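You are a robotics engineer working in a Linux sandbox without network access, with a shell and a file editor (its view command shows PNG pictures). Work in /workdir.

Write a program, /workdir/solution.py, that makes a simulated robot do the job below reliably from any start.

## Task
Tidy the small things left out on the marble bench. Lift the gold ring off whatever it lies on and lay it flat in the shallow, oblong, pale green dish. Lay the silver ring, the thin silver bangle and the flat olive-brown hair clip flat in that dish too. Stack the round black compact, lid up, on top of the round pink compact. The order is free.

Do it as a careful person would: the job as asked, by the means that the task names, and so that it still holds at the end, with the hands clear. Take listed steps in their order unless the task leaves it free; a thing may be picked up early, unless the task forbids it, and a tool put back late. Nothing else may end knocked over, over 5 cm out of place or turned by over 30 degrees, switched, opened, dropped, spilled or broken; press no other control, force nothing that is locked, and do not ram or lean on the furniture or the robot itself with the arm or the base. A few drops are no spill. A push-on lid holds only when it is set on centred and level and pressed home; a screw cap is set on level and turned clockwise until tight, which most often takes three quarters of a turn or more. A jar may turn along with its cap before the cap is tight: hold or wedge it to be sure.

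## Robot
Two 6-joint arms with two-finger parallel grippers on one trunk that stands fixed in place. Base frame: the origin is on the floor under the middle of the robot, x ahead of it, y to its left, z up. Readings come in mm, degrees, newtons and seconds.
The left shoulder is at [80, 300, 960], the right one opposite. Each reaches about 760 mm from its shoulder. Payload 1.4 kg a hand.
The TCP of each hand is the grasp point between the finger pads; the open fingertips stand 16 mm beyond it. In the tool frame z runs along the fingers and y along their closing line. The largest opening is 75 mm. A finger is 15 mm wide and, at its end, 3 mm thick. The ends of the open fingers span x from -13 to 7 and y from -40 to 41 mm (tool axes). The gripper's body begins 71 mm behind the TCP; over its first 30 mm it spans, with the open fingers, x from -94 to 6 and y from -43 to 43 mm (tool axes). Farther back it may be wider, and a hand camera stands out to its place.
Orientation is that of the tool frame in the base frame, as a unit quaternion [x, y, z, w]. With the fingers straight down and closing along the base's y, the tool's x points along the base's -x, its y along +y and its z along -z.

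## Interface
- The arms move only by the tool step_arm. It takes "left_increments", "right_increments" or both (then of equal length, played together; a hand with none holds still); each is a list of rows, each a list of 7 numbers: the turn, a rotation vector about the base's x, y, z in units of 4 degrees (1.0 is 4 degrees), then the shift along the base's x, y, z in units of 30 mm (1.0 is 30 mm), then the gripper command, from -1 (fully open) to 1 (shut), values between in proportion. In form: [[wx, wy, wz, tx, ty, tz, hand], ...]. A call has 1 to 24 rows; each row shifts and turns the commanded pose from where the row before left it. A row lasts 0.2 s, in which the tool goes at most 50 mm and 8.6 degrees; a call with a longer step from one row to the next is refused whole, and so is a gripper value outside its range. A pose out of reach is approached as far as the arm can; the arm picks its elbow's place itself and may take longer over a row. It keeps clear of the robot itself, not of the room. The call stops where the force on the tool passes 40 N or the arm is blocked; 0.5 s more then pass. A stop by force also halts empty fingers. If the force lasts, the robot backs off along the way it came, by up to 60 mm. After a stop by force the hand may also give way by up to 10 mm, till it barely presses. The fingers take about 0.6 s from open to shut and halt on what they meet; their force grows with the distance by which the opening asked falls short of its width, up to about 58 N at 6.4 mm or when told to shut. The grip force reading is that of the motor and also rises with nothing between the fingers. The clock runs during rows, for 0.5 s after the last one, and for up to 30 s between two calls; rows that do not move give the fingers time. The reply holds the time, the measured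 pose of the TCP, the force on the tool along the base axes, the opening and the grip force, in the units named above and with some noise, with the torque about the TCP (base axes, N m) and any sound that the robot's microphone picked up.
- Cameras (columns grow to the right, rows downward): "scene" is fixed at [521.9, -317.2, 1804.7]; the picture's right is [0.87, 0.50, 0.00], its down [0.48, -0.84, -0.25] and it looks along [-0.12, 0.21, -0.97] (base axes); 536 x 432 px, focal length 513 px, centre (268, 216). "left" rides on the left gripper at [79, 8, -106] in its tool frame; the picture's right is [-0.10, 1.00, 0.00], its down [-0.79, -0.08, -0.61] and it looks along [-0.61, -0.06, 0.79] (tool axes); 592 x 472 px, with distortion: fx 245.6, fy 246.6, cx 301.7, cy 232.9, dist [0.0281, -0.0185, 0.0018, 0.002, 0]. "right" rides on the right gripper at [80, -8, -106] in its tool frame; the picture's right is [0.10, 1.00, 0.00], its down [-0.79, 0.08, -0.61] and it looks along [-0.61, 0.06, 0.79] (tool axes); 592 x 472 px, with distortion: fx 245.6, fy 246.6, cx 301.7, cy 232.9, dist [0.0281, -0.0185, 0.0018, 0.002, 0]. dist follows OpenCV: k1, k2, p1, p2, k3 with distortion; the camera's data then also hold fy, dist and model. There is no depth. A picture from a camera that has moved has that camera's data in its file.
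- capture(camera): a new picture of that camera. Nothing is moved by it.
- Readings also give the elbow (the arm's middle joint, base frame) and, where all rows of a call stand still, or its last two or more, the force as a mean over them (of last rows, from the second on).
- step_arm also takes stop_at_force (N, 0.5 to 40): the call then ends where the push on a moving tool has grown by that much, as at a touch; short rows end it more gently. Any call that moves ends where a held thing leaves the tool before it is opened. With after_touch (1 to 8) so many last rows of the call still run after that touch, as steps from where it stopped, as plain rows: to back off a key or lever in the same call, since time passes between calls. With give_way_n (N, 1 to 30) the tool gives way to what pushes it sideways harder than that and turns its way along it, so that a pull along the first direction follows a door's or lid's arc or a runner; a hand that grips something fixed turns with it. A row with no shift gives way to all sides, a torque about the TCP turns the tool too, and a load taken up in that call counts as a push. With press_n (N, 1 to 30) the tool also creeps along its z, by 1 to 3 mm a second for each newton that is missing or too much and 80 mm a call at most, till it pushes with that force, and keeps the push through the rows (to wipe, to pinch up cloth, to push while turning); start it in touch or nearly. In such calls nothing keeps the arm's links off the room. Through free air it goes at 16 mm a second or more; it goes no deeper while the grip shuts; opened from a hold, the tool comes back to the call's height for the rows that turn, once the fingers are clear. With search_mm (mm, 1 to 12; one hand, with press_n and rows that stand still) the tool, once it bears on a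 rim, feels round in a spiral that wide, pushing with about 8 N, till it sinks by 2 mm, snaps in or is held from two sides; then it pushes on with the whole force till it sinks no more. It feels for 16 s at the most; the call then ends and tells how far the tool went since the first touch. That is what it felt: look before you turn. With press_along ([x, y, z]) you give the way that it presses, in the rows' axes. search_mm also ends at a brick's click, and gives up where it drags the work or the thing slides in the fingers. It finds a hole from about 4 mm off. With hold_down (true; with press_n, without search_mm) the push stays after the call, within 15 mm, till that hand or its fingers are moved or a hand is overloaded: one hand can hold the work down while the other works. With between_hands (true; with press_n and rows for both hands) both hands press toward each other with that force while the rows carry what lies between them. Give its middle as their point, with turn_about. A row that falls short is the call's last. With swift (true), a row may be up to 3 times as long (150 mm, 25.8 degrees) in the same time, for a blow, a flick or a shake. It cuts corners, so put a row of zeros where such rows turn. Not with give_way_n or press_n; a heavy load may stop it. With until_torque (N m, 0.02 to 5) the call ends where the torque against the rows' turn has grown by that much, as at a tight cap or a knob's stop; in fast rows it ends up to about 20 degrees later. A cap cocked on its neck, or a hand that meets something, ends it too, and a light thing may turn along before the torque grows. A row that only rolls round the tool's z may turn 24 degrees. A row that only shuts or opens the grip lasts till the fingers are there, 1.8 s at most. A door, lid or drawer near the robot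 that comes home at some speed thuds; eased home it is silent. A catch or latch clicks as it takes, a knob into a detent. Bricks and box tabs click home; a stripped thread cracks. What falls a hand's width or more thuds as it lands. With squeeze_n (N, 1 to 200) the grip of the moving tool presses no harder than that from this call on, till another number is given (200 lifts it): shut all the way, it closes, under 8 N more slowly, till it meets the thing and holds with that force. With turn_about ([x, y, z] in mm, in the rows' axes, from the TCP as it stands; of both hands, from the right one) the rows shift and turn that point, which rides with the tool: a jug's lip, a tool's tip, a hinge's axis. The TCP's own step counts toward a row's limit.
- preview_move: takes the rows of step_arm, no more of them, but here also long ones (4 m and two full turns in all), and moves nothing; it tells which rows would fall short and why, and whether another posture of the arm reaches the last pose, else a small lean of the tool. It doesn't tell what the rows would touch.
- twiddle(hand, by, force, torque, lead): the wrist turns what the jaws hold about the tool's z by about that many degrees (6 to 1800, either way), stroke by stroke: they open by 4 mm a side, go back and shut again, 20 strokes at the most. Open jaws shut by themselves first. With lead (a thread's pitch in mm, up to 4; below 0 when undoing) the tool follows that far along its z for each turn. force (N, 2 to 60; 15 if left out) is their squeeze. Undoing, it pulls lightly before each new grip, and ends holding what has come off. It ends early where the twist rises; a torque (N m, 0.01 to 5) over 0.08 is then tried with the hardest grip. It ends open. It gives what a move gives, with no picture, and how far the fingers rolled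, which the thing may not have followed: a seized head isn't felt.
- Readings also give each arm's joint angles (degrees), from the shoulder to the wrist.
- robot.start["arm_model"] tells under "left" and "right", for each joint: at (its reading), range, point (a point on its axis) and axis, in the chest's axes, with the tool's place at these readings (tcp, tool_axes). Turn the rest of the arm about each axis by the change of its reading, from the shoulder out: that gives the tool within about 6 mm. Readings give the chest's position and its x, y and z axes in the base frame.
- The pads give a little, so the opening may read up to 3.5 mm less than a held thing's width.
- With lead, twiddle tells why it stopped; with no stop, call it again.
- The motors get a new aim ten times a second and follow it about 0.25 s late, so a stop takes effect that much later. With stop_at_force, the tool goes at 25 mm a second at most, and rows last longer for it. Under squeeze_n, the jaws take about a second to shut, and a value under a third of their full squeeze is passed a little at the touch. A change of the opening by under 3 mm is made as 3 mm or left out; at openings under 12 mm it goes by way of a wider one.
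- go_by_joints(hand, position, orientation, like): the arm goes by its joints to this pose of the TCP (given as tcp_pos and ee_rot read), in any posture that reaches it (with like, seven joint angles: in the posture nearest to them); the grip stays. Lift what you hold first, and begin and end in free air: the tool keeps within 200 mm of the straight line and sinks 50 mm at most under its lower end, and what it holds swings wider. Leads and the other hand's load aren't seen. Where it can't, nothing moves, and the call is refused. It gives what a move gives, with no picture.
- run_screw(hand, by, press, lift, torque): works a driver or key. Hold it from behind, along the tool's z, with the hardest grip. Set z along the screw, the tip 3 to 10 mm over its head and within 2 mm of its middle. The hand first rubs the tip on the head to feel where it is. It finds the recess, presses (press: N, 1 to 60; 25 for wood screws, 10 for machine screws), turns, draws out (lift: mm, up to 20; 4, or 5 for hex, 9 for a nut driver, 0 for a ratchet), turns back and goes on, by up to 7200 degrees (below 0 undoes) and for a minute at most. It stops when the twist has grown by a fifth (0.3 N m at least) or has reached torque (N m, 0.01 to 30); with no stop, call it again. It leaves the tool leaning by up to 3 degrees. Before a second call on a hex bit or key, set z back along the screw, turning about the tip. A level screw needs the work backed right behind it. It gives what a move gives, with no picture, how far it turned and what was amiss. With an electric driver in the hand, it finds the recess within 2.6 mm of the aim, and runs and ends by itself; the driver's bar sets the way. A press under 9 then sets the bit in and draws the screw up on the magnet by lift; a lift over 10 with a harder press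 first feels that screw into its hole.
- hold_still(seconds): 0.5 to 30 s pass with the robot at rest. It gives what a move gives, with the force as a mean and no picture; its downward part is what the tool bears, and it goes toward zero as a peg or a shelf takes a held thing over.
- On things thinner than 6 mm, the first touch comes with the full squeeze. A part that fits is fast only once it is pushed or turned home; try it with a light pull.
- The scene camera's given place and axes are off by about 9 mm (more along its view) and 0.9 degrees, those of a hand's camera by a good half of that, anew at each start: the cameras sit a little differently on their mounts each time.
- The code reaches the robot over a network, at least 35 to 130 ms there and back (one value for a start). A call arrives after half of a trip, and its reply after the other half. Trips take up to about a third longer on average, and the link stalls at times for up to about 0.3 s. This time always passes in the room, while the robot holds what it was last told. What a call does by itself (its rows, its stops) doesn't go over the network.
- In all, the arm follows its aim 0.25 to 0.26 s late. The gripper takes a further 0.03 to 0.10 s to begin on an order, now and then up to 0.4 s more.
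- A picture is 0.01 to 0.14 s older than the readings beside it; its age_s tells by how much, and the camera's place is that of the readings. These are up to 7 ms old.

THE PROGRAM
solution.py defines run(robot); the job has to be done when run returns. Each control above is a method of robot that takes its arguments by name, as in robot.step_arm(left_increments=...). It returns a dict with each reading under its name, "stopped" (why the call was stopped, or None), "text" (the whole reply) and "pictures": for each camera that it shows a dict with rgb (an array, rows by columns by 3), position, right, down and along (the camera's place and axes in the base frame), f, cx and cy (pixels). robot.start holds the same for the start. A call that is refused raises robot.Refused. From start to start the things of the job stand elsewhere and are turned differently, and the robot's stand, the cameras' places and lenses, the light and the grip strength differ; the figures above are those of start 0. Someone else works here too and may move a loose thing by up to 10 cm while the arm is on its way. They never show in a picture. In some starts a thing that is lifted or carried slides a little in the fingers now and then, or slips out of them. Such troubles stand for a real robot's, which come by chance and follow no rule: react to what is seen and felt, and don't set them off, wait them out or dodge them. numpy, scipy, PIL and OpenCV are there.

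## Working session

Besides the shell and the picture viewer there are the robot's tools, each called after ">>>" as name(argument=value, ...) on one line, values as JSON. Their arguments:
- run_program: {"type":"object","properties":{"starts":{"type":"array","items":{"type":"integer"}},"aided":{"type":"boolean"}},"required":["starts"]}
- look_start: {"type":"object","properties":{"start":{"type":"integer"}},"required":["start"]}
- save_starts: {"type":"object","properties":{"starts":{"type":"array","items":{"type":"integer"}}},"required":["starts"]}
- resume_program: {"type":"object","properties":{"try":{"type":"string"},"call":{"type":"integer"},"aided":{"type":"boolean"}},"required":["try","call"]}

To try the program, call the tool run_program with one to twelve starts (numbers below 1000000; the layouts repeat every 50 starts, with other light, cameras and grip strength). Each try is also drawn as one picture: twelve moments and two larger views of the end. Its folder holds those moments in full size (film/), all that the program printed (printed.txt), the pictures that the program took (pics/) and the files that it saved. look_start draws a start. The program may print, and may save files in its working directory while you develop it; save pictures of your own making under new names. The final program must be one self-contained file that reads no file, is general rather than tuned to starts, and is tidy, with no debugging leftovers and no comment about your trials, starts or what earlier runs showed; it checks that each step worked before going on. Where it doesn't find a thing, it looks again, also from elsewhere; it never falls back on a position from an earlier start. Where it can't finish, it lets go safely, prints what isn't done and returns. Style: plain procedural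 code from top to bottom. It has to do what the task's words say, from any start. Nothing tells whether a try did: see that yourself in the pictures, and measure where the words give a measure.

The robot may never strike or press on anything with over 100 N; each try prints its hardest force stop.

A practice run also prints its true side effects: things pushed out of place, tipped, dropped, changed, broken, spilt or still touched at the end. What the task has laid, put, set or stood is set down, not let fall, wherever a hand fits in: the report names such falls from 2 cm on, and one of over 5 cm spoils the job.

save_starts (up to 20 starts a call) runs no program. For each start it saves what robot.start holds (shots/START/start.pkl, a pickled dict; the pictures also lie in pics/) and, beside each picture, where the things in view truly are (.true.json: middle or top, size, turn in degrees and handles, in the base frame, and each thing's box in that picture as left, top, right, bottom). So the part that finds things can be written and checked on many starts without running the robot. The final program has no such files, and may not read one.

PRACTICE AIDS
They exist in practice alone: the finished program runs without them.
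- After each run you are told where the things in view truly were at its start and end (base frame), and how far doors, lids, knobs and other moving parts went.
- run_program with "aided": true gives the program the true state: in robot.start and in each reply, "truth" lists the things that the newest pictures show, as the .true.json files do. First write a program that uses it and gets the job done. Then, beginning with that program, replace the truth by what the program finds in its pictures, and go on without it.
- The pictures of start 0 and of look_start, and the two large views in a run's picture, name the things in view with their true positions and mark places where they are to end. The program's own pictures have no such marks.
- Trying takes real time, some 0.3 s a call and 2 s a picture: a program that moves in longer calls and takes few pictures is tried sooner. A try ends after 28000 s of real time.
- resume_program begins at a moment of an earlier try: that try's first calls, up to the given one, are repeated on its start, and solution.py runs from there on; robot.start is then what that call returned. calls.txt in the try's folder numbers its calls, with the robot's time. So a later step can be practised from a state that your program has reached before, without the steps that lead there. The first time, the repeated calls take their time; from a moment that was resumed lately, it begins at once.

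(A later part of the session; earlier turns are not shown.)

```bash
    view = view_of(world.robot.capture(camera=arm.name)["pictures"][arm.name])
    view.close = True
    read_place, read_axes = view.place, view.axes
    axes = read_axes @ arm.camera_axes.T
    tcp = read_place - axes @ arm.camera_place
    effects = error_effects(arm, tcp, axes)
    doubt = effects @ fit_errors(arm, tcp, axes) @ effects.T + spread(1.5, 0.4)
    expected = effects @ arm.errors
    view.place, view.axes = read_place + expected[:3], turn(expected[3:]) @ read_axes
    mask_gripper(view, arm, world.read[arm.name + "_gripper_width"])
    points, _, bare = map_window(world.chart, view, 3)
    balance(view, points[bare > 0])
    view.light = blur(view.tones[..., 0], 0.7)
    marble = colours(np.dstack([view.light, blur(view.tones[..., 1:], 1.5)]))["marble"].astype(np.uint8)
    view.bare = cv2.erode(cv2.morphologyEx(marble, cv2.MORPH_CLOSE, disc(1)), disc(4)) * view.free

    def match(starts):
        return max((fine_match(world.chart, view, *start, np.linalg.inv(doubt)) for start in starts),
                   key=lambda result: result[0])

    fit, place, true_axes, information = match([(view.place, view.axes)]) if arm.sightings else (0, 0, 0, 0)
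    if fit < 0.55 and view.place[2] > BENCH + 110:
        fit, place, true_axes, information = match(rough_matches(world.chart, view))
    if fit >= 0.55:
        error = np.concatenate([place - read_place, turn_of(true_axes @ read_axes.T)])
        if (error - expected) @ np.linalg.solve(doubt, error - expected) < 30:
            covariance = np.linalg.inv(information + np.linalg.inv(spread(50, 10)))
            arm.sightings.append(SimpleNamespace(tcp=tcp, axes=axes, effects=effects, error=error,
                                                 covariance=covariance))
            fit_errors(arm, tcp, axes)
            error = effects @ arm.errors
            view.place, view.axes = read_place + error[:3], turn(error[3:]) @ read_axes
    return view


# ---------------------------------------------------------------- finding things

def support(world, name, points):
    """Height of what a thing with its middle at these points would lie on."""
    height = np.full(points.shape[:-1], BENCH)
    for under, top, margin in (("dish", DISH_FLOOR, -5), ("pink", 18, 0), ("black", 18, 0)):
        if under in world.at and name in JOBS and name != under and (under != "black" or is_ring(name)):
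            pose = world.at[under]
            height = np.where(outside(under, pose, points) < margin, np.maximum(height, pose[2] + top), height)
    return height


def is_ring(name):
    return name in ("gold", "silver")


def silhouette(view, name, poses):
    """The points of a thing that make its outline in a view, with their normals and heights."""
    foot, normals, tall = outline(name, poses)
    dome, to_camera = THINGS[name]["dome"], view.place - foot
    outward, upward = dome * to_camera[..., 2], -tall / 2 * dot(normals, to_camera)
    size = np.hypot(outward, upward) + 1e-9
    rim = foot + normals * (dome * (outward / size - 1))[..., None] + UP * (tall / 2 * (1 + upward / size))[..., None]
    return rim, normals, foot, tall


def edge_scores(view, name, poses, gap, softness=1.0):
    """How well a thing's outline fits the picture at each pose, from -1 to 1."""
    thing, scores = THINGS[name], []
    image = view.tones @ np.float32(thing["mix"])

    def step(inner, outer):
        return np.tanh((sample(image, inner) - sample(image, outer)) / (thing["contrast"] * softness))

    for part in np.array_split(poses, 1 + len(poses) // 4000):
        rim, normals, foot, tall = silhouette(view, name, part)
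        pixels = project(view, rim)
        along = project(view, rim + np.cross(UP, normals)) - pixels
        inward = unit(along[..., ::-1] * [1, -1]) * gap
        score = step(pixels + inward, pixels - inward)
        if name == "bangle":
            near_side = dot(normals, view.place - foot) > 0
            hole = project(view, foot - normals * thing["wall"] + UP * (tall * near_side)[..., None])
            thin, middle = length(hole - pixels)[..., None] < 2 * gap, (hole + pixels) / 2
            outer = step(np.where(thin, middle, pixels + inward), pixels - inward)
            inner = step(np.where(thin, middle, hole - inward), hole + inward)
            score = 0.6 * np.minimum(outer, inner) + 0.2 * (outer + inner)
        elif is_ring(name) and view.close:
            mouth = project(view, foot - normals * 2.3 + UP * tall[:, None])
            score = (score + step(mouth + inward, mouth - inward)) / 2 if name == "silver" else score
        shown = sample(view.free, pixels - 2 * inward) * sample(view.free, pixels + inward) > 0.99
        scores.append((score * shown).sum(1) / np.maximum(shown.sum(1), 0.6 * shown.shape[1]))
    return np.concatenate(scores)


def refine(view, name, pose, reach):
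    """The best-fitting pose within reach of this one, and its score."""
    for step in (reach / 4, reach / 12, reach / 36):
        shifts = np.arange(-4, 5) * step
        turns = [0] if is_round(name) else shifts[::2] / THINGS[name]["half"][0]
        poses = pose + combinations(shifts, shifts, [0], turns)
        pose = poses[edge_scores(view, name, poses, 1.6 if step > 1 else 1.2, 2.5).argmax()]
    return pose, edge_scores(view, name, pose[None], 1.8)[0]


def likeness(world, view, name, pose):
    """From 0 to 1: the thing's colour lies within this outline, and a surface to lie on around it."""
    rim, normals, foot, tall = (part[0] if part.ndim == 3 else part for part in silhouette(view, name, pose[None]))

    def share(points, kinds):
        pixels = project(view, points)
        shown = sample(view.free, pixels) > 0.99
        found = colours(sample(view.tones, pixels[shown]))
        return np.any([found[kind] for kind in kinds], 0).mean() if shown.sum() > 3 else 1.0

    around = rim + normals * 6
    for other, there in world.at.items():
        if other in JOBS and other != name:
            around = around[gap_to(other, there, around) > 5]
    surfaces = {"marble", "dish", "pink"} - {name}
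    top, middle = foot + UP * tall[:, None] * 0.8, pose[:3] + UP * tall.mean() * 0.7
    if name == "gold":
        on_pink = share(around, ["pink"]) > 0.6
        body = 1.0 if on_pink else 1.6 * share(top - normals * 1.5, ["gold"])
    elif name in ("silver", "bangle"):
        body = share(top - normals * 1.5, ["silver"] if name == "silver" else ["silver", "pink"])
    else:
        body = share(np.vstack([middle + (top - middle) * part for part in (0.55, 0.75)]), [name])
        body *= 1.4 if name == "dish" else 1
    return np.clip((body - 0.3) / 0.5, 0, 1) * np.clip((share(around, surfaces) - 0.3) / 0.45, 0, 1)


def find(world, view, name, near=None, reach=12.0):
    """The pose of a thing in a view, near a given pose or anywhere on the bench, or None."""
    thing, step = THINGS[name], 2.0 if name in JOBS[:4] else 3.0
    if near is None:
        spots = combinations(np.arange(250, 830, step), np.arange(-600, 600, step), [BENCH])
        from_arm = np.hypot(spots[:, 0] - 60, np.abs(spots[:, 1]) - 300)
        spots = spots[(from_edge(world.chart, spots) > 2) & (from_arm < 740)]
        turns = np.radians(np.arange(0, 180, 9))
    else:
        shifts = np.arange(-reach, reach + 0.1, step)
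        spots = near[:3] + combinations(shifts, shifts, [0])
        turns = near[3] + np.radians(np.arange(-18, 19, 6))
    spots[:, 2] = support(world, name, spots)
    pixels = project(view, spots + UP * np.mean(thing["tall"]) * 0.7)
    if near is None:
        likely = sample(view.free, pixels) > 0.5
        if name in ("dish", "pink", "black", "clip"):
            own = colours(view.tones)[name].astype(np.float32)
            likely &= sample(blur(own, 1 if name == "clip" else 7), pixels) > (0.3 if name == "dish" else 0.6)
        elif is_ring(name):
            image = view.tones @ np.float32(thing["mix"])
            likely &= sample(blur(image, 3) - blur(image, 12), pixels) > 0.025
        spots = spots[likely]
    if is_ring(name):
        for other in {"gold", "silver", "clip"} & set(world.at) - {name}:
            spots = spots[outside(other, world.at[other], spots) > 2]
    if not len(spots):
        return None
    poses = np.vstack([np.c_[spots, np.full(len(spots), yaw)] for yaw in ([0.0] if is_round(name) else turns)])
    gap = max(1.5, 0.6 * step * view.focal[0] / length(spots.mean(0) - view.place))
    scores = edge_scores(view, name, poses, gap)
    best, best_score = None, 0.3 if name == "bangle" else 0.45
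    for _ in range(3 if near is not None else 40 if is_ring(name) else 8):
        if scores.max() < 0.5 * best_score:
            break
        pose = poses[scores.argmax()]
        scores[length(poses[:, :2] - pose[:2]) < max(thing["half"][1], 10)] = -1
        if likeness(world, view, name, pose) < 0.2:
            continue
        for flip in (0, np.pi) if name == "clip" else (0,):
            fitted, score = refine(view, name, pose + [0, 0, 0, flip], 4.0)
            score *= likeness(world, view, name, fitted)
            doubted = any(name == other and length(fitted[:2] - spot) < 8 for other, spot in world.mistaken)
            if score > best_score and not (doubted and not view.close):
                best, best_score = fitted, score
    return best


def spot(world, view, name, reach=12.0):
    """Look for a thing near where it was last seen, and note where it is. True if it is there."""
    pose = find(world, view, name, world.at[name], reach)
    if pose is not None:
        world.at[name] = pose
    return pose is not None


def is_stacked(world):
    return {"black", "pink"} <= set(world.at) and length(world.at["black"][:2] - world.at["pink"][:2]) < 25


def survey(world):
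    """With both arms out of the way, map the bench and find all things in the scene picture."""
    for arm in world.arms.values():
        park(world, arm)
    view = view_of(world.robot.capture(camera="scene")["pictures"]["scene"])
    world.chart = make_map(view)
    covered = is_stacked(world) and spot(world, view, "black", 4.0)
    missing = [name for name in THINGS if not (covered and name in ("pink", "black"))]
    for name in [name for name in missing if name in world.at]:
        if spot(world, view, name, 8.0):
            missing.remove(name)
        else:
            del world.at[name]
    for name in missing:
        pose = find(world, view, name)
        if pose is not None:
            world.at[name] = pose
    clutter = world.chart.occupied.copy()
    for name, pose in world.at.items():
        clutter &= outside(name, pose, world.chart.points) > 14
    clutter = cv2.morphologyEx(clutter.astype(np.uint8), cv2.MORPH_OPEN, disc(4))
    world.chart.room = cv2.distanceTransform(1 - clutter, cv2.DIST_L2, 5) * np.float32(CELL)


# ---------------------------------------------------------------- moving

def drive(world, arm, tcp, axes, step=25.0, **options):
    """Take the commanded pose there in a straight line. False if the move was cut short."""
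    pose = posture(arm, tcp, axes)
    tcp = tcp - pose.out * 1.1 * max(0.0, 2.5 - pose.spare)
    shift, spin = tcp - arm.command[0], np.degrees(turn_of(axes @ arm.command[1].T))
    count = int(max(1, np.ceil(length(shift) / step), np.ceil(length(spin) / 6)))
    row = [float(value) for value in (*spin / count / 4, *shift / count / 30, 1 - 2 * arm.opening / FULL_OPENING)]
    arm.parked = False
    for done in range(0, count, 24):
        reply = world.robot.step_arm(**{arm.name + "_increments": [row] * min(24, count - done)}, **options)
        world.read.update(reply)
        if reply["stopped"] or "out of reach" in reply["text"]:
            arm.command = read_pose(world.read, arm.name)
            return False
    arm.command = tcp, axes
    return True


def set_opening(world, arm, opening, **options):
    arm.opening = float(np.clip(opening, 0, FULL_OPENING))
    drive(world, arm, *arm.command, **options)


def tips_now(world, arm):
    return as_true(arm, *read_pose(world.read, arm.name))[0]


def go(world, arm, tips, axes, step=25.0):
    """Move the fingertips there, allowing for the friction that keeps the arm short in height."""
    fit_errors(arm, *as_read(arm, tips, axes))
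    tcp, read_axes = as_read(arm, tips, axes)
    rise = tips[2] - tips_now(world, arm)[2]
    return drive(world, arm, tcp + UP * np.interp(rise, (-25, 0, 25), (-4, -1, 7)), read_axes, step)


def steer(world, arm, tips, axes):
    """Shift the command by what the fingertips still lack of this place. Gives what then remains."""
    tcp, read_axes = as_read(arm, tips, axes)
    lead = arm.command[0] + tips - tips_now(world, arm) - tcp
    drive(world, arm, tcp + np.clip(lead, [-9, -9, -16], [9, 9, 16]), read_axes, 8.0)
    return tips - tips_now(world, arm)


def line_up(world, arm, tips, axes, tolerance):
    """Steer till the fingertips are within a tolerance along the closing line, and near otherwise."""
    miss = tips - tips_now(world, arm)
    for _ in range(6):
        if abs(dot(miss, axes[:, 1])) < tolerance and length(miss[:2]) < 3.5 and -4 < miss[2] < 3:
            break
        miss = steer(world, arm, tips, axes)
    return abs(dot(miss, axes[:, 1]))


def touch_down(world, arm, tips, axes):
    """Lower the hand till it rests lightly, near the height of tips. Gives by how much it stays above."""
    height, pressed = tips_now(world, arm)[2], 0.0
    for _ in range(6):
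        drive(world, arm, arm.command[0] - UP * 4, arm.command[1])
        sunk = height - tips_now(world, arm)[2]
        height, pressed = height - sunk, max(0.0, pressed + 4 - sunk) if sunk < 3 else 0.0
        if pressed > (4.5 if height < tips[2] + 2.5 else 11):
            break
    drive(world, arm, arm.command[0] + UP * (pressed + 1), arm.command[1])
    return height - tips[2]


def rise(world, arm, height, step=12.0):
    """Lift the fingertips straight up to a height over the bench."""
    tips, axes = as_true(arm, *read_pose(world.read, arm.name))
    if tips[2] > BENCH + height - 3:
        return True
    return go(world, arm, np.array([*tips[:2], BENCH + height]), axes, step)


def park(world, arm):
    """Swing the arm out to its side, where it hides nothing from the scene camera."""
    if not arm.parked:
        rise(world, arm, 90, 20.0)
        heading = SIDES[arm.name] * 1.0
        arm.opening = FULL_OPENING
        tcp = np.array([*(arm.base + 230 * level(heading))[:2], BENCH + 150])
        arm.parked = drive(world, arm, tcp, tool_axes(heading, 0.35), 35.0)


def hover(world, arm, tips, heading, lean, up, step=25.0):
    """Go to a height above a place, standing back from it the more the higher that is."""
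    for other in world.arms.values():
        if other is not arm:
            park(world, other)
    back = unit((tips - arm.base) * [1, 1, 0]) * 0.35 * max(0.0, up - 24)
    return go(world, arm, tips + UP * up - back, tool_axes(heading, lean), step)


def heading_to(arm, points):
    return np.arctan2(points[..., 1] - arm.base[1], points[..., 0] - arm.base[0])


def look_at(world, arm, point, up):
    """Take a hand picture of a place on the bench from a height."""
    point = np.array([*point[:2], BENCH])
    if not arm.parked:
        rise(world, arm, 70)
    lean = np.interp(length((point - arm.base)[:2]), (500, 640), (0.35, 0.7))
    hover(world, arm, point, heading_to(arm, point), lean, up, 35.0)
    return look(world, arm)


def calibrate(world, arm):
    """Look at the bench from a few places, to learn where the fingertips and the camera really are."""
    views = []
    for inward, y in ((130, 270), (100, 90), (170, 180), (80, 330), (190, 40)):
        y = y * SIDES[arm.name]
        views.append(look_at(world, arm, [np.polyval(world.chart.edge, y) + inward, y], 130))
        if len(arm.sightings) >= 2:
            tips = measure_fingertips(arm, views, world.read[arm.name + "_gripper_width"])
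            if tips is not None:
                arm.tips, arm.calibrated = tips, True
                return


# ---------------------------------------------------------------- planning

def ahead_of_tips(lean):
    """How far ahead of the fingertips' lowest corner a thing's middle is best gripped."""
    return np.interp(lean, (0, 0.8), (4.5, 1.0))


def clearance(world, name, points, with_clutter=True):
    """For each set of points, the least distance to the bench's things other than the named one."""
    gap = np.full(points.shape[:-1], 99.0)
    if with_clutter:
        cells = ((points[..., :2] - world.chart.points[0, 0, :2]) / CELL)[..., ::-1]
        room = sample(world.chart.room, np.clip(cells, 0, np.array(world.chart.room.shape[::-1]) - 1))
        gap = np.maximum(room, (points[..., 2] - BENCH - 30) / 12).astype(float)
    for other, pose in world.at.items():
        if other != name:
            above = points[..., 2] - pose[2] - max(THINGS[other]["tall"])
            beside = gap_to(other, pose, points)
            carries = (other in ("pink", "black")) & (points[..., 2].min(-1, keepdims=True) > pose[2] + 17)
            gap = np.minimum(gap, np.where(carries & (above < 12), 99, np.maximum(beside, above)))
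    return gap.min(-1)


def crowding(gap, wanted=6.0):
    return 1.5 * np.maximum(0, wanted - gap) + 6 * np.maximum(0, 2 - gap)


def stance_costs(world, arm, name, middles, headings, lean, opening):
    """The cost of having the fingers round a thing at each of these places and headings."""
    tips = middles - level(headings) * ahead_of_tips(lean)
    axes = tool_axes(headings, lean)
    tcp, read_axes = as_read(arm, tips + UP * 30, axes)
    good = in_reach(arm, tcp, read_axes, 5.0)
    costs = np.full(len(tips), np.inf)
    if good.any():
        body = [corner for side in (-1, 1) for back in (0, 7, 14, 27, 45, 68)
                for corner in finger_section(back, opening, side)]
        points = tips[good, None] + np.array(body) @ axes[good].transpose(0, 2, 1)
        camera = tips[good, None] - (axes[good] @ arm.tips)[:, None] - 8 * level(headings[good])[:, None]
        camera_gap = np.minimum(clearance(world, None, camera), camera[:, 0, 2] - BENCH) - 14
        costs[good] = (crowding(clearance(world, name, points)) + crowding(camera_gap)
                       + 1.6 * np.abs(wrapped(headings - heading_to(arm, tips)))[good] ** 2)
    return costs


def room_in_dish(world, name, poses):
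    """How far a thing at these poses keeps within the flat floor of the dish."""
    u, v = in_frame_of(world.at["dish"], outline(name, poses)[0])
    return np.minimum(DISH_ROOM[0] - np.abs(u), DISH_ROOM[1] - np.abs(v)).min(-1)


def room_from_others(world, name, poses):
    points, gap = outline(name, poses)[0], np.full(len(poses), 99.0)
    for other in set(JOBS[:4]) & set(world.at) - {name}:
        gap = np.minimum(gap, gap_to(other, world.at[other], points).min(-1))
        if name == "bangle" and is_ring(other):
            gap = np.minimum(gap, np.abs(length(poses[:, :2] - world.at[other][:2]) - 32) - 12.5)
    return gap


def is_done(world, name):
    if name not in world.at or goal_of(name) not in world.at:
        return False
    pose = world.at[name]
    if name == "black":
        return length(pose[:2] - world.at["pink"][:2]) < 6
    return room_in_dish(world, name, pose[None])[0] > -3 and room_from_others(world, name, pose[None])[0] > -2


def goal_of(name):
    return "pink" if name == "black" else "dish"


def destinations(world, arm, name, twist, relay_to):
    """Poses at which a thing may be set down, the hand's heading for each, and their costs.
    twist is the thing's yaw from the hand's heading; relay_to is the arm that is to take it on."""
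    goal = world.at[goal_of(name)]
    if relay_to is not None:
        middles = combinations(np.arange(330, 640, 12.0), np.arange(-220, 221, 12.0), [BENCH])
        middles = middles[from_edge(world.chart, middles) > THINGS[name]["half"][0] + 25]
    elif name == "black":
        middles = goal[None, :3] + UP * THINGS["pink"]["tall"][0]
    else:
        shifts = combinations(np.arange(-54, 55, 3.0), np.arange(-30, 31, 3.0), [DISH_FLOOR])
        middles = goal[:3] + shifts @ turn(UP * goal[3]).T
    swings = np.radians([-30, 0, 30] if relay_to is not None else np.arange(-60, 61, 15))
    headings = (heading_to(arm, middles)[:, None] + swings).ravel()
    poses = np.c_[np.repeat(middles, len(swings), 0), headings + twist]
    if relay_to is not None:
        points = outline(name, poses)[0]
        gap = np.min([clearance(world, name, points)]
                     + [outside(other, world.at[other], poses) for other in ("dish", "pink") if other in world.at], 0)
        costs = np.where(gap > 8, crowding(gap, 18) + 0.08 * length(poses[:, :2] - relay_to.base[:2]), np.inf)
    elif name == "black":
        costs = np.zeros(len(poses))
    else:
        within, apart = room_in_dish(world, name, poses), room_from_others(world, name, poses)
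        costs = np.where((within > 0.5) & (apart > 1.5), crowding(within, 4) / 2 + crowding(apart) / 2, np.inf)
        along = in_frame_of(goal, poses)[0]
        if is_ring(name):
            if "bangle" in world.at:
                costs += 7 * (outside("bangle", world.at["bangle"], poses) < 0)
            costs += 0.05 * np.minimum(apart, 20)
        else:
            other = "clip" if name == "bangle" else "bangle"
            if is_done(world, other):
                end = -np.sign(in_frame_of(goal, world.at[other])[0])
            else:
                end = np.sign(in_frame_of(goal, arm.base)[0])
            inner_end = (end * in_frame_of(goal, outline(name, poses)[0])[0]).min(-1)
            costs += 0.25 * (DISH_ROOM[0] - 2 * THINGS[name]["half"][1] - inner_end) + 0 * along
    usable = np.isfinite(costs)
    return poses[usable], headings[usable], costs[usable]


def best_destination(world, arm, name, lean, width, places):
    poses, headings, costs = places
    if not len(poses):
        return np.inf, None, None
    costs = costs + stance_costs(world, arm, name, poses[:, :3], headings, lean, min(width + 7, FULL_OPENING))
    return costs.min(), poses[costs.argmin()], headings[costs.argmin()]


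def plan_move(world, name, relay_to=None):
    """The best way to take a thing to its goal, or to where another arm can take it on; or None.
    The hand leans alike at both ends, so that the thing comes down as level as it lay."""
    pose, (long, short) = world.at[name], THINGS[name]["half"]
    best = None
    for arm in world.arms.values():
        if not arm.calibrated or arm is relay_to:
            continue
        fit_errors(arm, *as_read(arm, pose[:3] + UP * 30, tool_axes(heading_to(arm, pose), 0.5)))
        if is_round(name):
            grips = [(heading_to(arm, pose) + np.radians(np.arange(-90, 91, 15)), 2 * short, 0.0, 0.0)]
        else:
            grips = [(pose[3] + np.array([0, np.pi]), 2 * short, 0.0, 0.0),
                     (pose[3] + np.array([-0.5, 0.5]) * np.pi, 2 * long, np.pi / 2, 6.0)]
        for headings, width, twist, extra in grips:
            places = destinations(world, arm, name, twist, relay_to)
            opening = min(width + 13, FULL_OPENING)
            for degrees in (22, 28, 33, 37, 40, 43, 46, 49, 12, 2):
                lean = np.radians(degrees)
                cost = extra + 0.12 * abs(degrees - 22) + 0.6 * max(0, degrees - 43)
                picks = stance_costs(world, arm, name, np.tile(pose[:3], (len(headings), 1)), headings, lean, opening)
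                picks += [3 * sum(name == n and arm.name == hand and abs(wrapped(heading - tried)) < 0.2
                                  for n, hand, tried in world.misses) for heading in headings]
                cost += picks.min()
                if cost < (best.cost if best else np.inf):
                    more, place, heading = best_destination(world, arm, name, lean, width, places)
                    if cost + more < (best.cost if best else np.inf):
                        best = SimpleNamespace(
                            cost=cost + more, name=name, arm=arm, lean=lean, width=width, opening=opening,
                            pick_heading=headings[picks.argmin()], twist=twist, place=place,
                            place_heading=heading, relay_to=relay_to)
    return best


def plan(world, name):
    """A direct move if there is a fair one, else one that brings the thing within the other arm's reach."""
    direct = plan_move(world, name)
    if direct is not None and (direct.cost < 28 or name in world.relayed):
        return direct
    goal = world.at[goal_of(name)]
    nearer = min(world.arms.values(), key=lambda arm: length(goal[:2] - arm.base[:2]))
    if direct is not None and direct.arm is nearer:
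        return direct
    return plan_move(world, name, nearer) or direct


# ---------------------------------------------------------------- picking and placing

def holds(world, move):
    width = world.read[move.arm.name + "_gripper_width"]
    return move.width - (7 if move.width < 30 else 10) < width < move.width + 4


def pick_up(world, move):
    """Grip the thing and lift it to carrying height. Gives "held", "gone", "moved" or "missed"."""
    arm, name, heading, lean = move.arm, move.name, move.pick_heading, move.lean
    planned = world.at[name]
    if not arm.parked:
        rise(world, arm, 70)
    arm.opening = move.opening
    hover(world, arm, planned[:3], heading, lean, 70, 35.0)
    if not spot(world, look(world, arm), name, 24.0):
        return "gone"
    if length(world.at[name][:2] - planned[:2]) > 8 or abs(np.sin(world.at[name][3] - planned[3])) > 0.17:
        return "moved"
    if not is_round(name):
        heading += wrapped(2 * (world.at[name][3] - planned[3])) / 2
    axes, ahead = tool_axes(heading, lean), level(heading)
    run_in, above = (16.0, 27.0) if name == "black" else (0.0, 21.0)

    def target(back, up):
        return world.at[name][:3] - ahead * (ahead_of_tips(lean) + back) + UP * up

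    go(world, arm, target(run_in, above), axes, 15.0)
    if not spot(world, look(world, arm), name):
        return "gone"
    slack = (move.opening - move.width) / 2
    line_up(world, arm, target(run_in, above - 4), axes, min(1.5, 0.3 * slack))
    if name == "black":
        for back, up in ((16, 15), (11, 9), (5, 5), (0, 2.5)):
            miss = steer(world, arm, target(back, up), axes)
        blocked = miss[2] < -5
    else:
        for up in (10, 3):
            steer(world, arm, target(0, up), axes)
        blocked = touch_down(world, arm, target(0, 0), axes) > 0.6 * max(THINGS[name]["tall"])
    tips = tips_now(world, arm)
    move.offset, move.sink = dot(world.at[name][:3] - tips, ahead), tips[2] - world.at[name][2]
    tried = sum(missed == name for missed, _, _ in world.misses)
    if not blocked or tried:
        set_opening(world, arm, 0, squeeze_n=THINGS[name]["squeeze"])
        if holds(world, move):
            world.held = move
            rise(world, arm, CARRY + max(0.0, world.at[name][2] - BENCH - 10), 8.0)
            return "held"
        set_opening(world, arm, move.opening)
    world.misses.append((name, arm.name, heading))
    rise(world, arm, 70)
    return "missed"


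def let_go(world, move):
    """Open the fingers a little and draw the hand up, clear of the thing."""
    arm = move.arm
    set_opening(world, arm, max(world.read[arm.name + "_gripper_width"], move.width - 2) + 9)
    world.held = None
    if move.name == "black":
        tips, axes = as_true(arm, *read_pose(world.read, arm.name))
        go(world, arm, tips + UP * 26 + np.cross(UP, axes[:, 1]) * 10, axes, 6.0)
    rise(world, arm, 75, 8.0)


def put_down(world, move):
    """Carry the held thing to its place and set it down there. False if it was lost on the way."""
    arm, name, lean = move.arm, move.name, move.lean
    goal = goal_of(name)
    place, heading = move.place, move.place_heading

    def target(up):
        return place[:3] - level(heading) * move.offset + UP * (move.sink + up)

    for _ in range(4):
        clear = max(BENCH + CARRY - place[2], 20.0)
        if not holds(world, move):
            return False
        hover(world, arm, target(0), heading, lean, clear, 18.0)
        if not holds(world, move):
            return False
        view = look(world, arm)
        if move.relay_to is not None:
            break
        before = world.at[goal]
        if not spot(world, view, goal, 15.0) and not find_while_holding(world, move):
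            return set_aside(world, move)
        if name == "black":
            place = np.array([*world.at[goal][:2], *place[2:]])
        if length(world.at[goal][:2] - before[:2]) < 6 and abs(np.sin(world.at[goal][3] - before[3])) < 0.08:
            break
        places = destinations(world, arm, name, move.twist, None)
        _, place, heading = best_destination(world, arm, name, lean, move.width, places)
        if place is None:
            return set_aside(world, move)
    axes = tool_axes(heading, lean)
    line_up(world, arm, target(clear - 8), axes, 1.3)
    for up in np.arange(clear - 15, 0, -7.0):
        steer(world, arm, target(max(up, 2.5)), axes)
        if not holds(world, move):
            return False
    touch_down(world, arm, target(0), axes)
    if not holds(world, move):
        return False
    world.at[name] = np.array([*(tips_now(world, arm) + level(heading) * move.offset)[:2], place[2], place[3]])
    let_go(world, move)
    return True


def find_while_holding(world, move):
    """Draw the full hand back over the bench and look for its goal in the scene picture."""
    goal = goal_of(move.name)
    hover(world, move.arm, world.at[move.name][:3], move.pick_heading, move.lean, CARRY, 18.0)
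    view = view_of(world.robot.capture(camera="scene")["pictures"]["scene"])
    balance(view, world.chart.points[world.chart.bare > 0][::9])
    pose = find(world, view, goal)
    if pose is not None:
        world.at[goal] = pose
    return pose is not None


def set_aside(world, move):
    """Put the held thing back where it came from."""
    arm, pose = move.arm, world.at[move.name]
    tips = pose[:3] - level(move.pick_heading) * move.offset + UP * move.sink
    axes = tool_axes(move.pick_heading, move.lean)
    hover(world, arm, tips, move.pick_heading, move.lean, max(BENCH + CARRY - pose[2], 20.0), 18.0)
    for up in (18, 10, 3):
        steer(world, arm, tips + UP * up, axes)
    touch_down(world, arm, tips, axes)
    let_go(world, move)
    return False


def search_with_hands(world, names):
    """Look over the bench with the hand cameras for things that the scene picture does not show."""
    for arm in world.arms.values():
        for inward, y in ((130, 40), (130, 230), (130, 420), (230, 130)):
            wanted = [name for name in names if name not in world.at]
            if wanted and arm.calibrated:
                y = y * SIDES[arm.name]
                view = look_at(world, arm, [np.polyval(world.chart.edge, y) + inward, y], 150)
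                for name in wanted:
                    pose = find(world, view, name)
                    if pose is not None:
                        world.at[name] = pose


def shift_thing(world, name):
    """One attempt to bring a thing to its goal. False if the bench has to be surveyed anew."""
    move = plan(world, name)
    if move is None:
        return False
    outcome = pick_up(world, move)
    if outcome != "held":
        return outcome == "moved"
    if not put_down(world, move):
        world.held = None
        world.at.pop(name, None)
        return False
    if move.relay_to is not None:
        world.relayed.add(name)
    return spot(world, look(world, move.arm), name)


def tidy(world):
    survey(world)
    for arm in world.arms.values():
        calibrate(world, arm)
    attempts = dict.fromkeys(JOBS, 0)
    surveyed, searches = False, 0
    while True:
        pending = [name for name in JOBS if not is_done(world, name) and attempts[name] < 7]
        ready = [name for name in pending if name in world.at and goal_of(name) in world.at]
        if "gold" in world.at and world.at["gold"][2] > BENCH + 10 and "black" in ready:
            ready.remove("black")
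        if ready:
            attempts[ready[0]] += 1
            surveyed = not shift_thing(world, ready[0])
            if surveyed:
                survey(world)
        elif not surveyed:
            survey(world)
            surveyed = True
        elif pending and searches < 3:
            searches += 1
            search_with_hands(world, THINGS)
        else:
            return


def run(robot):
    world = SimpleNamespace(robot=robot, read=dict(robot.start), chart=None, at={}, held=None,
                            misses=[], mistaken=[], relayed=set(),
                            arms={hand: describe_arm(robot.start, hand) for hand in SIDES})
    try:
        tidy(world)
    except robot.Refused as refusal:
        print("A move was refused:", refusal)
        if world.held is not None:
            set_aside(world, world.held)
    for arm in world.arms.values():
        park(world, arm)
    left = [THINGS[name]["label"] for name in JOBS if not is_done(world, name)]
    print("Not done: " + ", ".join(left) if left else "All five things are in their places.")
E
cat > dev/tail.py <<'E'


# ================= dev tracing =================
import pickle as _pk, time as _tm, traceback as _tb
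_out=None; _views=[]; _W=[None]; _calls=[]; _truth=[None]; _n=[0]
def _f(x):
    if isinstance(x,np.ndarray): return '['+' '.join('%.1f'%v for v in x.ravel()[:3])+(' %.0fd'%np.degrees(x[3]) if x.shape==(4,) else '')+']'
    if isinstance(x,(float,np.floating)): return '%.2f'%x
    if isinstance(x,tuple): return '('+','.join(_f(v) for v in x)+')'
    return str(x)
def _log(*a):
    print('%5.1f c%d'%(_W[0].read.get('t',0) if _W[0] else 0,_n[0]),*[_f(x) for x in a],file=_out,flush=True)
def _wrap(name,after):
    fn=globals()[name]
    def g(*a,**k):
        if a and hasattr(a[0],'robot'): _W[0]=a[0]
        t=_tm.process_time(); r=fn(*a,**k); after(r,_tm.process_time()-t,*a,**k); return r
    globals()[name]=g
_fit=[0]
def _a_fine(r,t,*a): _fit[0]=r[0]
def _keep(v,tag):
    d={k:x for k,x in vars(v).items() if k in('place','axes','focal','centre','lens','close')}
    d.update(tag=tag,call=_n[0],rgb=_last[0],free=v.free.astype(np.uint8),at=dict(_W[0].at),truth=_truth[0],finds=[]); v.dev=d; v.no=len(_views); _views.append(d)
def _a_look(v,t,w,arm):
    _keep(v,arm.name); tips,ax=as_true(arm,*read_pose(w.read,arm.name)); v.dev.update(tips=tips,tool=ax,width=w.read[arm.name+'_gripper_width'])
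    _log('look',v.no,arm.name[0],'fit',_fit[0],'n',len(arm.sightings),'tips',tips,'roll %.1f'%np.degrees(ax[2,1]),'scale %.3f'%arm.errors[-1],'cpu',t)
def _a_find(r,t,w,v,name,near=None,reach=12):
    if not hasattr(v,'dev'): _keep(v,'scene')
    v.dev['finds'].append((name,near,r))
    sc=(float(edge_scores(v,name,r[None],1.8)[0]),float(likeness(w,v,name,r))) if r is not None else ''
    _log('  find',name,'v%d'%v.no,r,sc,'ALL' if near is None else ('d '+_f((r-near)[:2]) if r is not None else 'near '+_f(near)))
def _a_plan(m,t,w,name):
    _log('PLAN',name,*((m.arm.name,'cost',m.cost,'lean %.0f'%np.degrees(m.lean),'w',m.width,'pick %.0f'%np.degrees(m.pick_heading),'place',m.place,'h %.0f'%np.degrees(m.place_heading),'RELAY' if m.relay_to else '','cpu',t) if m else ('NONE',)))
def _a_steer(r,t,w,arm,tips,axes):
    _log('    steer z %.1f'%(tips[2]-BENCH),'miss fwd %.1f side %.1f up %.1f'%(-dot(r,np.cross(UP,axes[:,1])),dot(r,axes[:,1]),r[2]),'F',w.read[arm.name+'_force'])
class _Robot:
    def __init__(s,r): s.r=r; s.start=r.start; s.Refused=r.Refused
    def __getattr__(s,n):
        def f(**k):
            r=getattr(s.r,n)(**k); _n[0]+=1
            if n=='capture': _last[0]=r['pictures'][k['camera']]['rgb']
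            if r.get('truth'): _truth[0]=[t for t in r['truth'] if t['name'] in('gold ring','silver ring','bangle','hair clip','powder compact','jewellery dish')]
            _calls.append((n,k,{a:b for a,b in r.items() if a not in('pictures','truth')},_truth[0]))
            if r.get('stopped') or 'out of reach' in r['text']: _log('!!',r.get('stopped'),[l[:150] for l in r['text'].split('\n') if 'reach' in l])
            for l in r['text'].split('\n'):
                if 'sound' in l or 'heard' in l: _log('!!',l)
            return r
        return f
_last=[None]
_wrap('fine_match',_a_fine); _wrap('look',_a_look); _wrap('find',_a_find); _wrap('plan',_a_plan); _wrap('steer',_a_steer)
_wrap('measure_fingertips',lambda r,t,arm,*a:_log('tips',arm.name,None if r is None else r+arm.camera_place))
_wrap('touch_down',lambda r,t,w,arm,tips,axes:_log('  touch',r,'miss fwd %.1f side %.1f'%(-dot(tips-tips_now(w,arm),np.cross(UP,axes[:,1])),dot(tips-tips_now(w,arm),axes[:,1])),w.read[arm.name+'_force']))
_wrap('set_opening',lambda r,t,w,arm,o,**k:_log('  opening',float(o),'->',w.read[arm.name+'_gripper_width'],w.read[arm.name+'_gripper_force']))
_wrap('pick_up',lambda r,t,w,m:_log('PICK',m.name,r,w.read[m.arm.name+'_gripper_width'],'z',tips_now(w,m.arm)[2]-BENCH))
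_wrap('put_down',lambda r,t,w,m:_log('PUT',m.name,r))
_wrap('survey',lambda r,t,w:_log('SURVEY done:',[n for n in JOBS if is_done(w,n)],'missing',[n for n in THINGS if n not in w.at],'cpu',t))
_run=run
def run(robot):
    global _out
    _out=open('trace.txt','w'); _views.clear(); _calls.clear(); _n[0]=0; _W[0]=None
    try: _run(_Robot(robot))
    except Exception: _out.write(_tb.format_exc()); print(_tb.format_exc()[-600:])
    w=_W[0]
    _pk.dump(dict(views=_views,calls=_calls,start={k:v for k,v in robot.start.items() if k!='pictures'},at=w and w.at,edge=w and w.chart and w.chart.edge,
                  arms=w and {h:{k:v for k,v in vars(a).items()} for h,a in w.arms.items()}),open('views.pkl','wb'))
    _out.close()
E
cat > dev/build.py <<'E'
import sys
s=open('/workdir/dev/core.py').read()
if 'dev' in sys.argv[1:]: s+=open('/workdir/dev/tail.py').read()
open('/workdir/solution.py','w').write(s)
E
cat > dev/e1.py <<'E'
# offline: scene survey + planning on the saved starts
import sys,pickle,time; sys.path.insert(0,'dev')
import core; from core import *; from tr import truth
KEY=dict(dish='jewellery dish',pink='pink',black='black',clip='hair clip',bangle='bangle',gold='gold ring',silver='silver ring')
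core.park=lambda w,a:None
for n in map(int,sys.argv[1:]):
    s=pickle.load(open(f'shots/{n}/start.pkl','rb')); T=truth(n); T.setdefault('gold ring',T['pink'])
    w=SimpleNamespace(robot=SimpleNamespace(capture=lambda camera:s),read=dict(s),chart=None,at={},held=None,misses=[],mistaken=[],relayed=set(),arms={h:describe_arm(s,h) for h in SIDES})
    t=time.time(); survey(w); t=time.time()-t
    ks=list(w.at); A=np.array([w.at[k][:2] for k in ks]);B=np.array([T[KEY[k]]['centre'][:2] for k in ks],float)
    m,_=cv2.estimateAffinePartial2D(A,B,ransacReprojThreshold=5); E=np.hypot(*(A@m[:,:2].T+m[:,2]-B).T)
    print(n,'missing',[k for k in THINGS if k not in w.at],'wrong',[k for k,e in zip(ks,E) if e>3],'edge %.0f'%(w.at['dish'][0]-np.polyval(w.chart.edge,w.at['dish'][1])),'t %.1f'%t)
E
python3 dev/e1.py $(seq 0 19)
```

```text
!! stopped in row 14 (right hand): the force on the tool changed by as much as was asked; the commanded pose now lies on the row's line, as far along as the tool got []
0 missing [] wrong [] edge 185 t 1.9
1 missing [] wrong [] edge 191 t 2.2
2 missing ['pink', 'clip'] wrong ['gold', 'silver'] edge 80 t 1.5
3 missing [] wrong [] edge 191 t 2.1
4 missing [] wrong [] edge 189 t 1.4
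5 missing [] wrong [] edge 188 t 2.2
6 missing [] wrong [] edge 187 t 1.9
7 missing ['bangle'] wrong ['gold'] edge 186 t 2.4
8 missing [] wrong [] edge 188 t 2.2
9 missing [] wrong [] edge 187 t 1.9
10 missing [] wrong ['gold'] edge 170 t 2.1
11 missing [] wrong [] edge 182 t 2.0
12 missing [] wrong [] edge 183 t 2.2
13 missing [] wrong [] edge 187 t 1.9
14 missing [] wrong ['bangle'] edge 187 t 1.8
15 missing [] wrong [] edge 187 t 2.1
16 missing [] wrong [] edge 183 t 1.9
17 missing [] wrong [] edge 187 t 2.1
18 missing [] wrong [] edge 185 t 1.7
19 missing ['black'] wrong ['gold', 'silver'] edge 190 t 1.8
```

```bash
cd /workdir; ls; ls dev; wc -l dev/core.py
```

```text
dev
pics
runs
shots
solution.py
start0
v
build.py
c1.py
core.py
d1.py
d2.py
d3.py
det.py
e1.py
kin.py
mont.py
o1.py
r1.py
show.py
t1.py
tail.py
tr.py
vis.py
1171 dev/core.py
```

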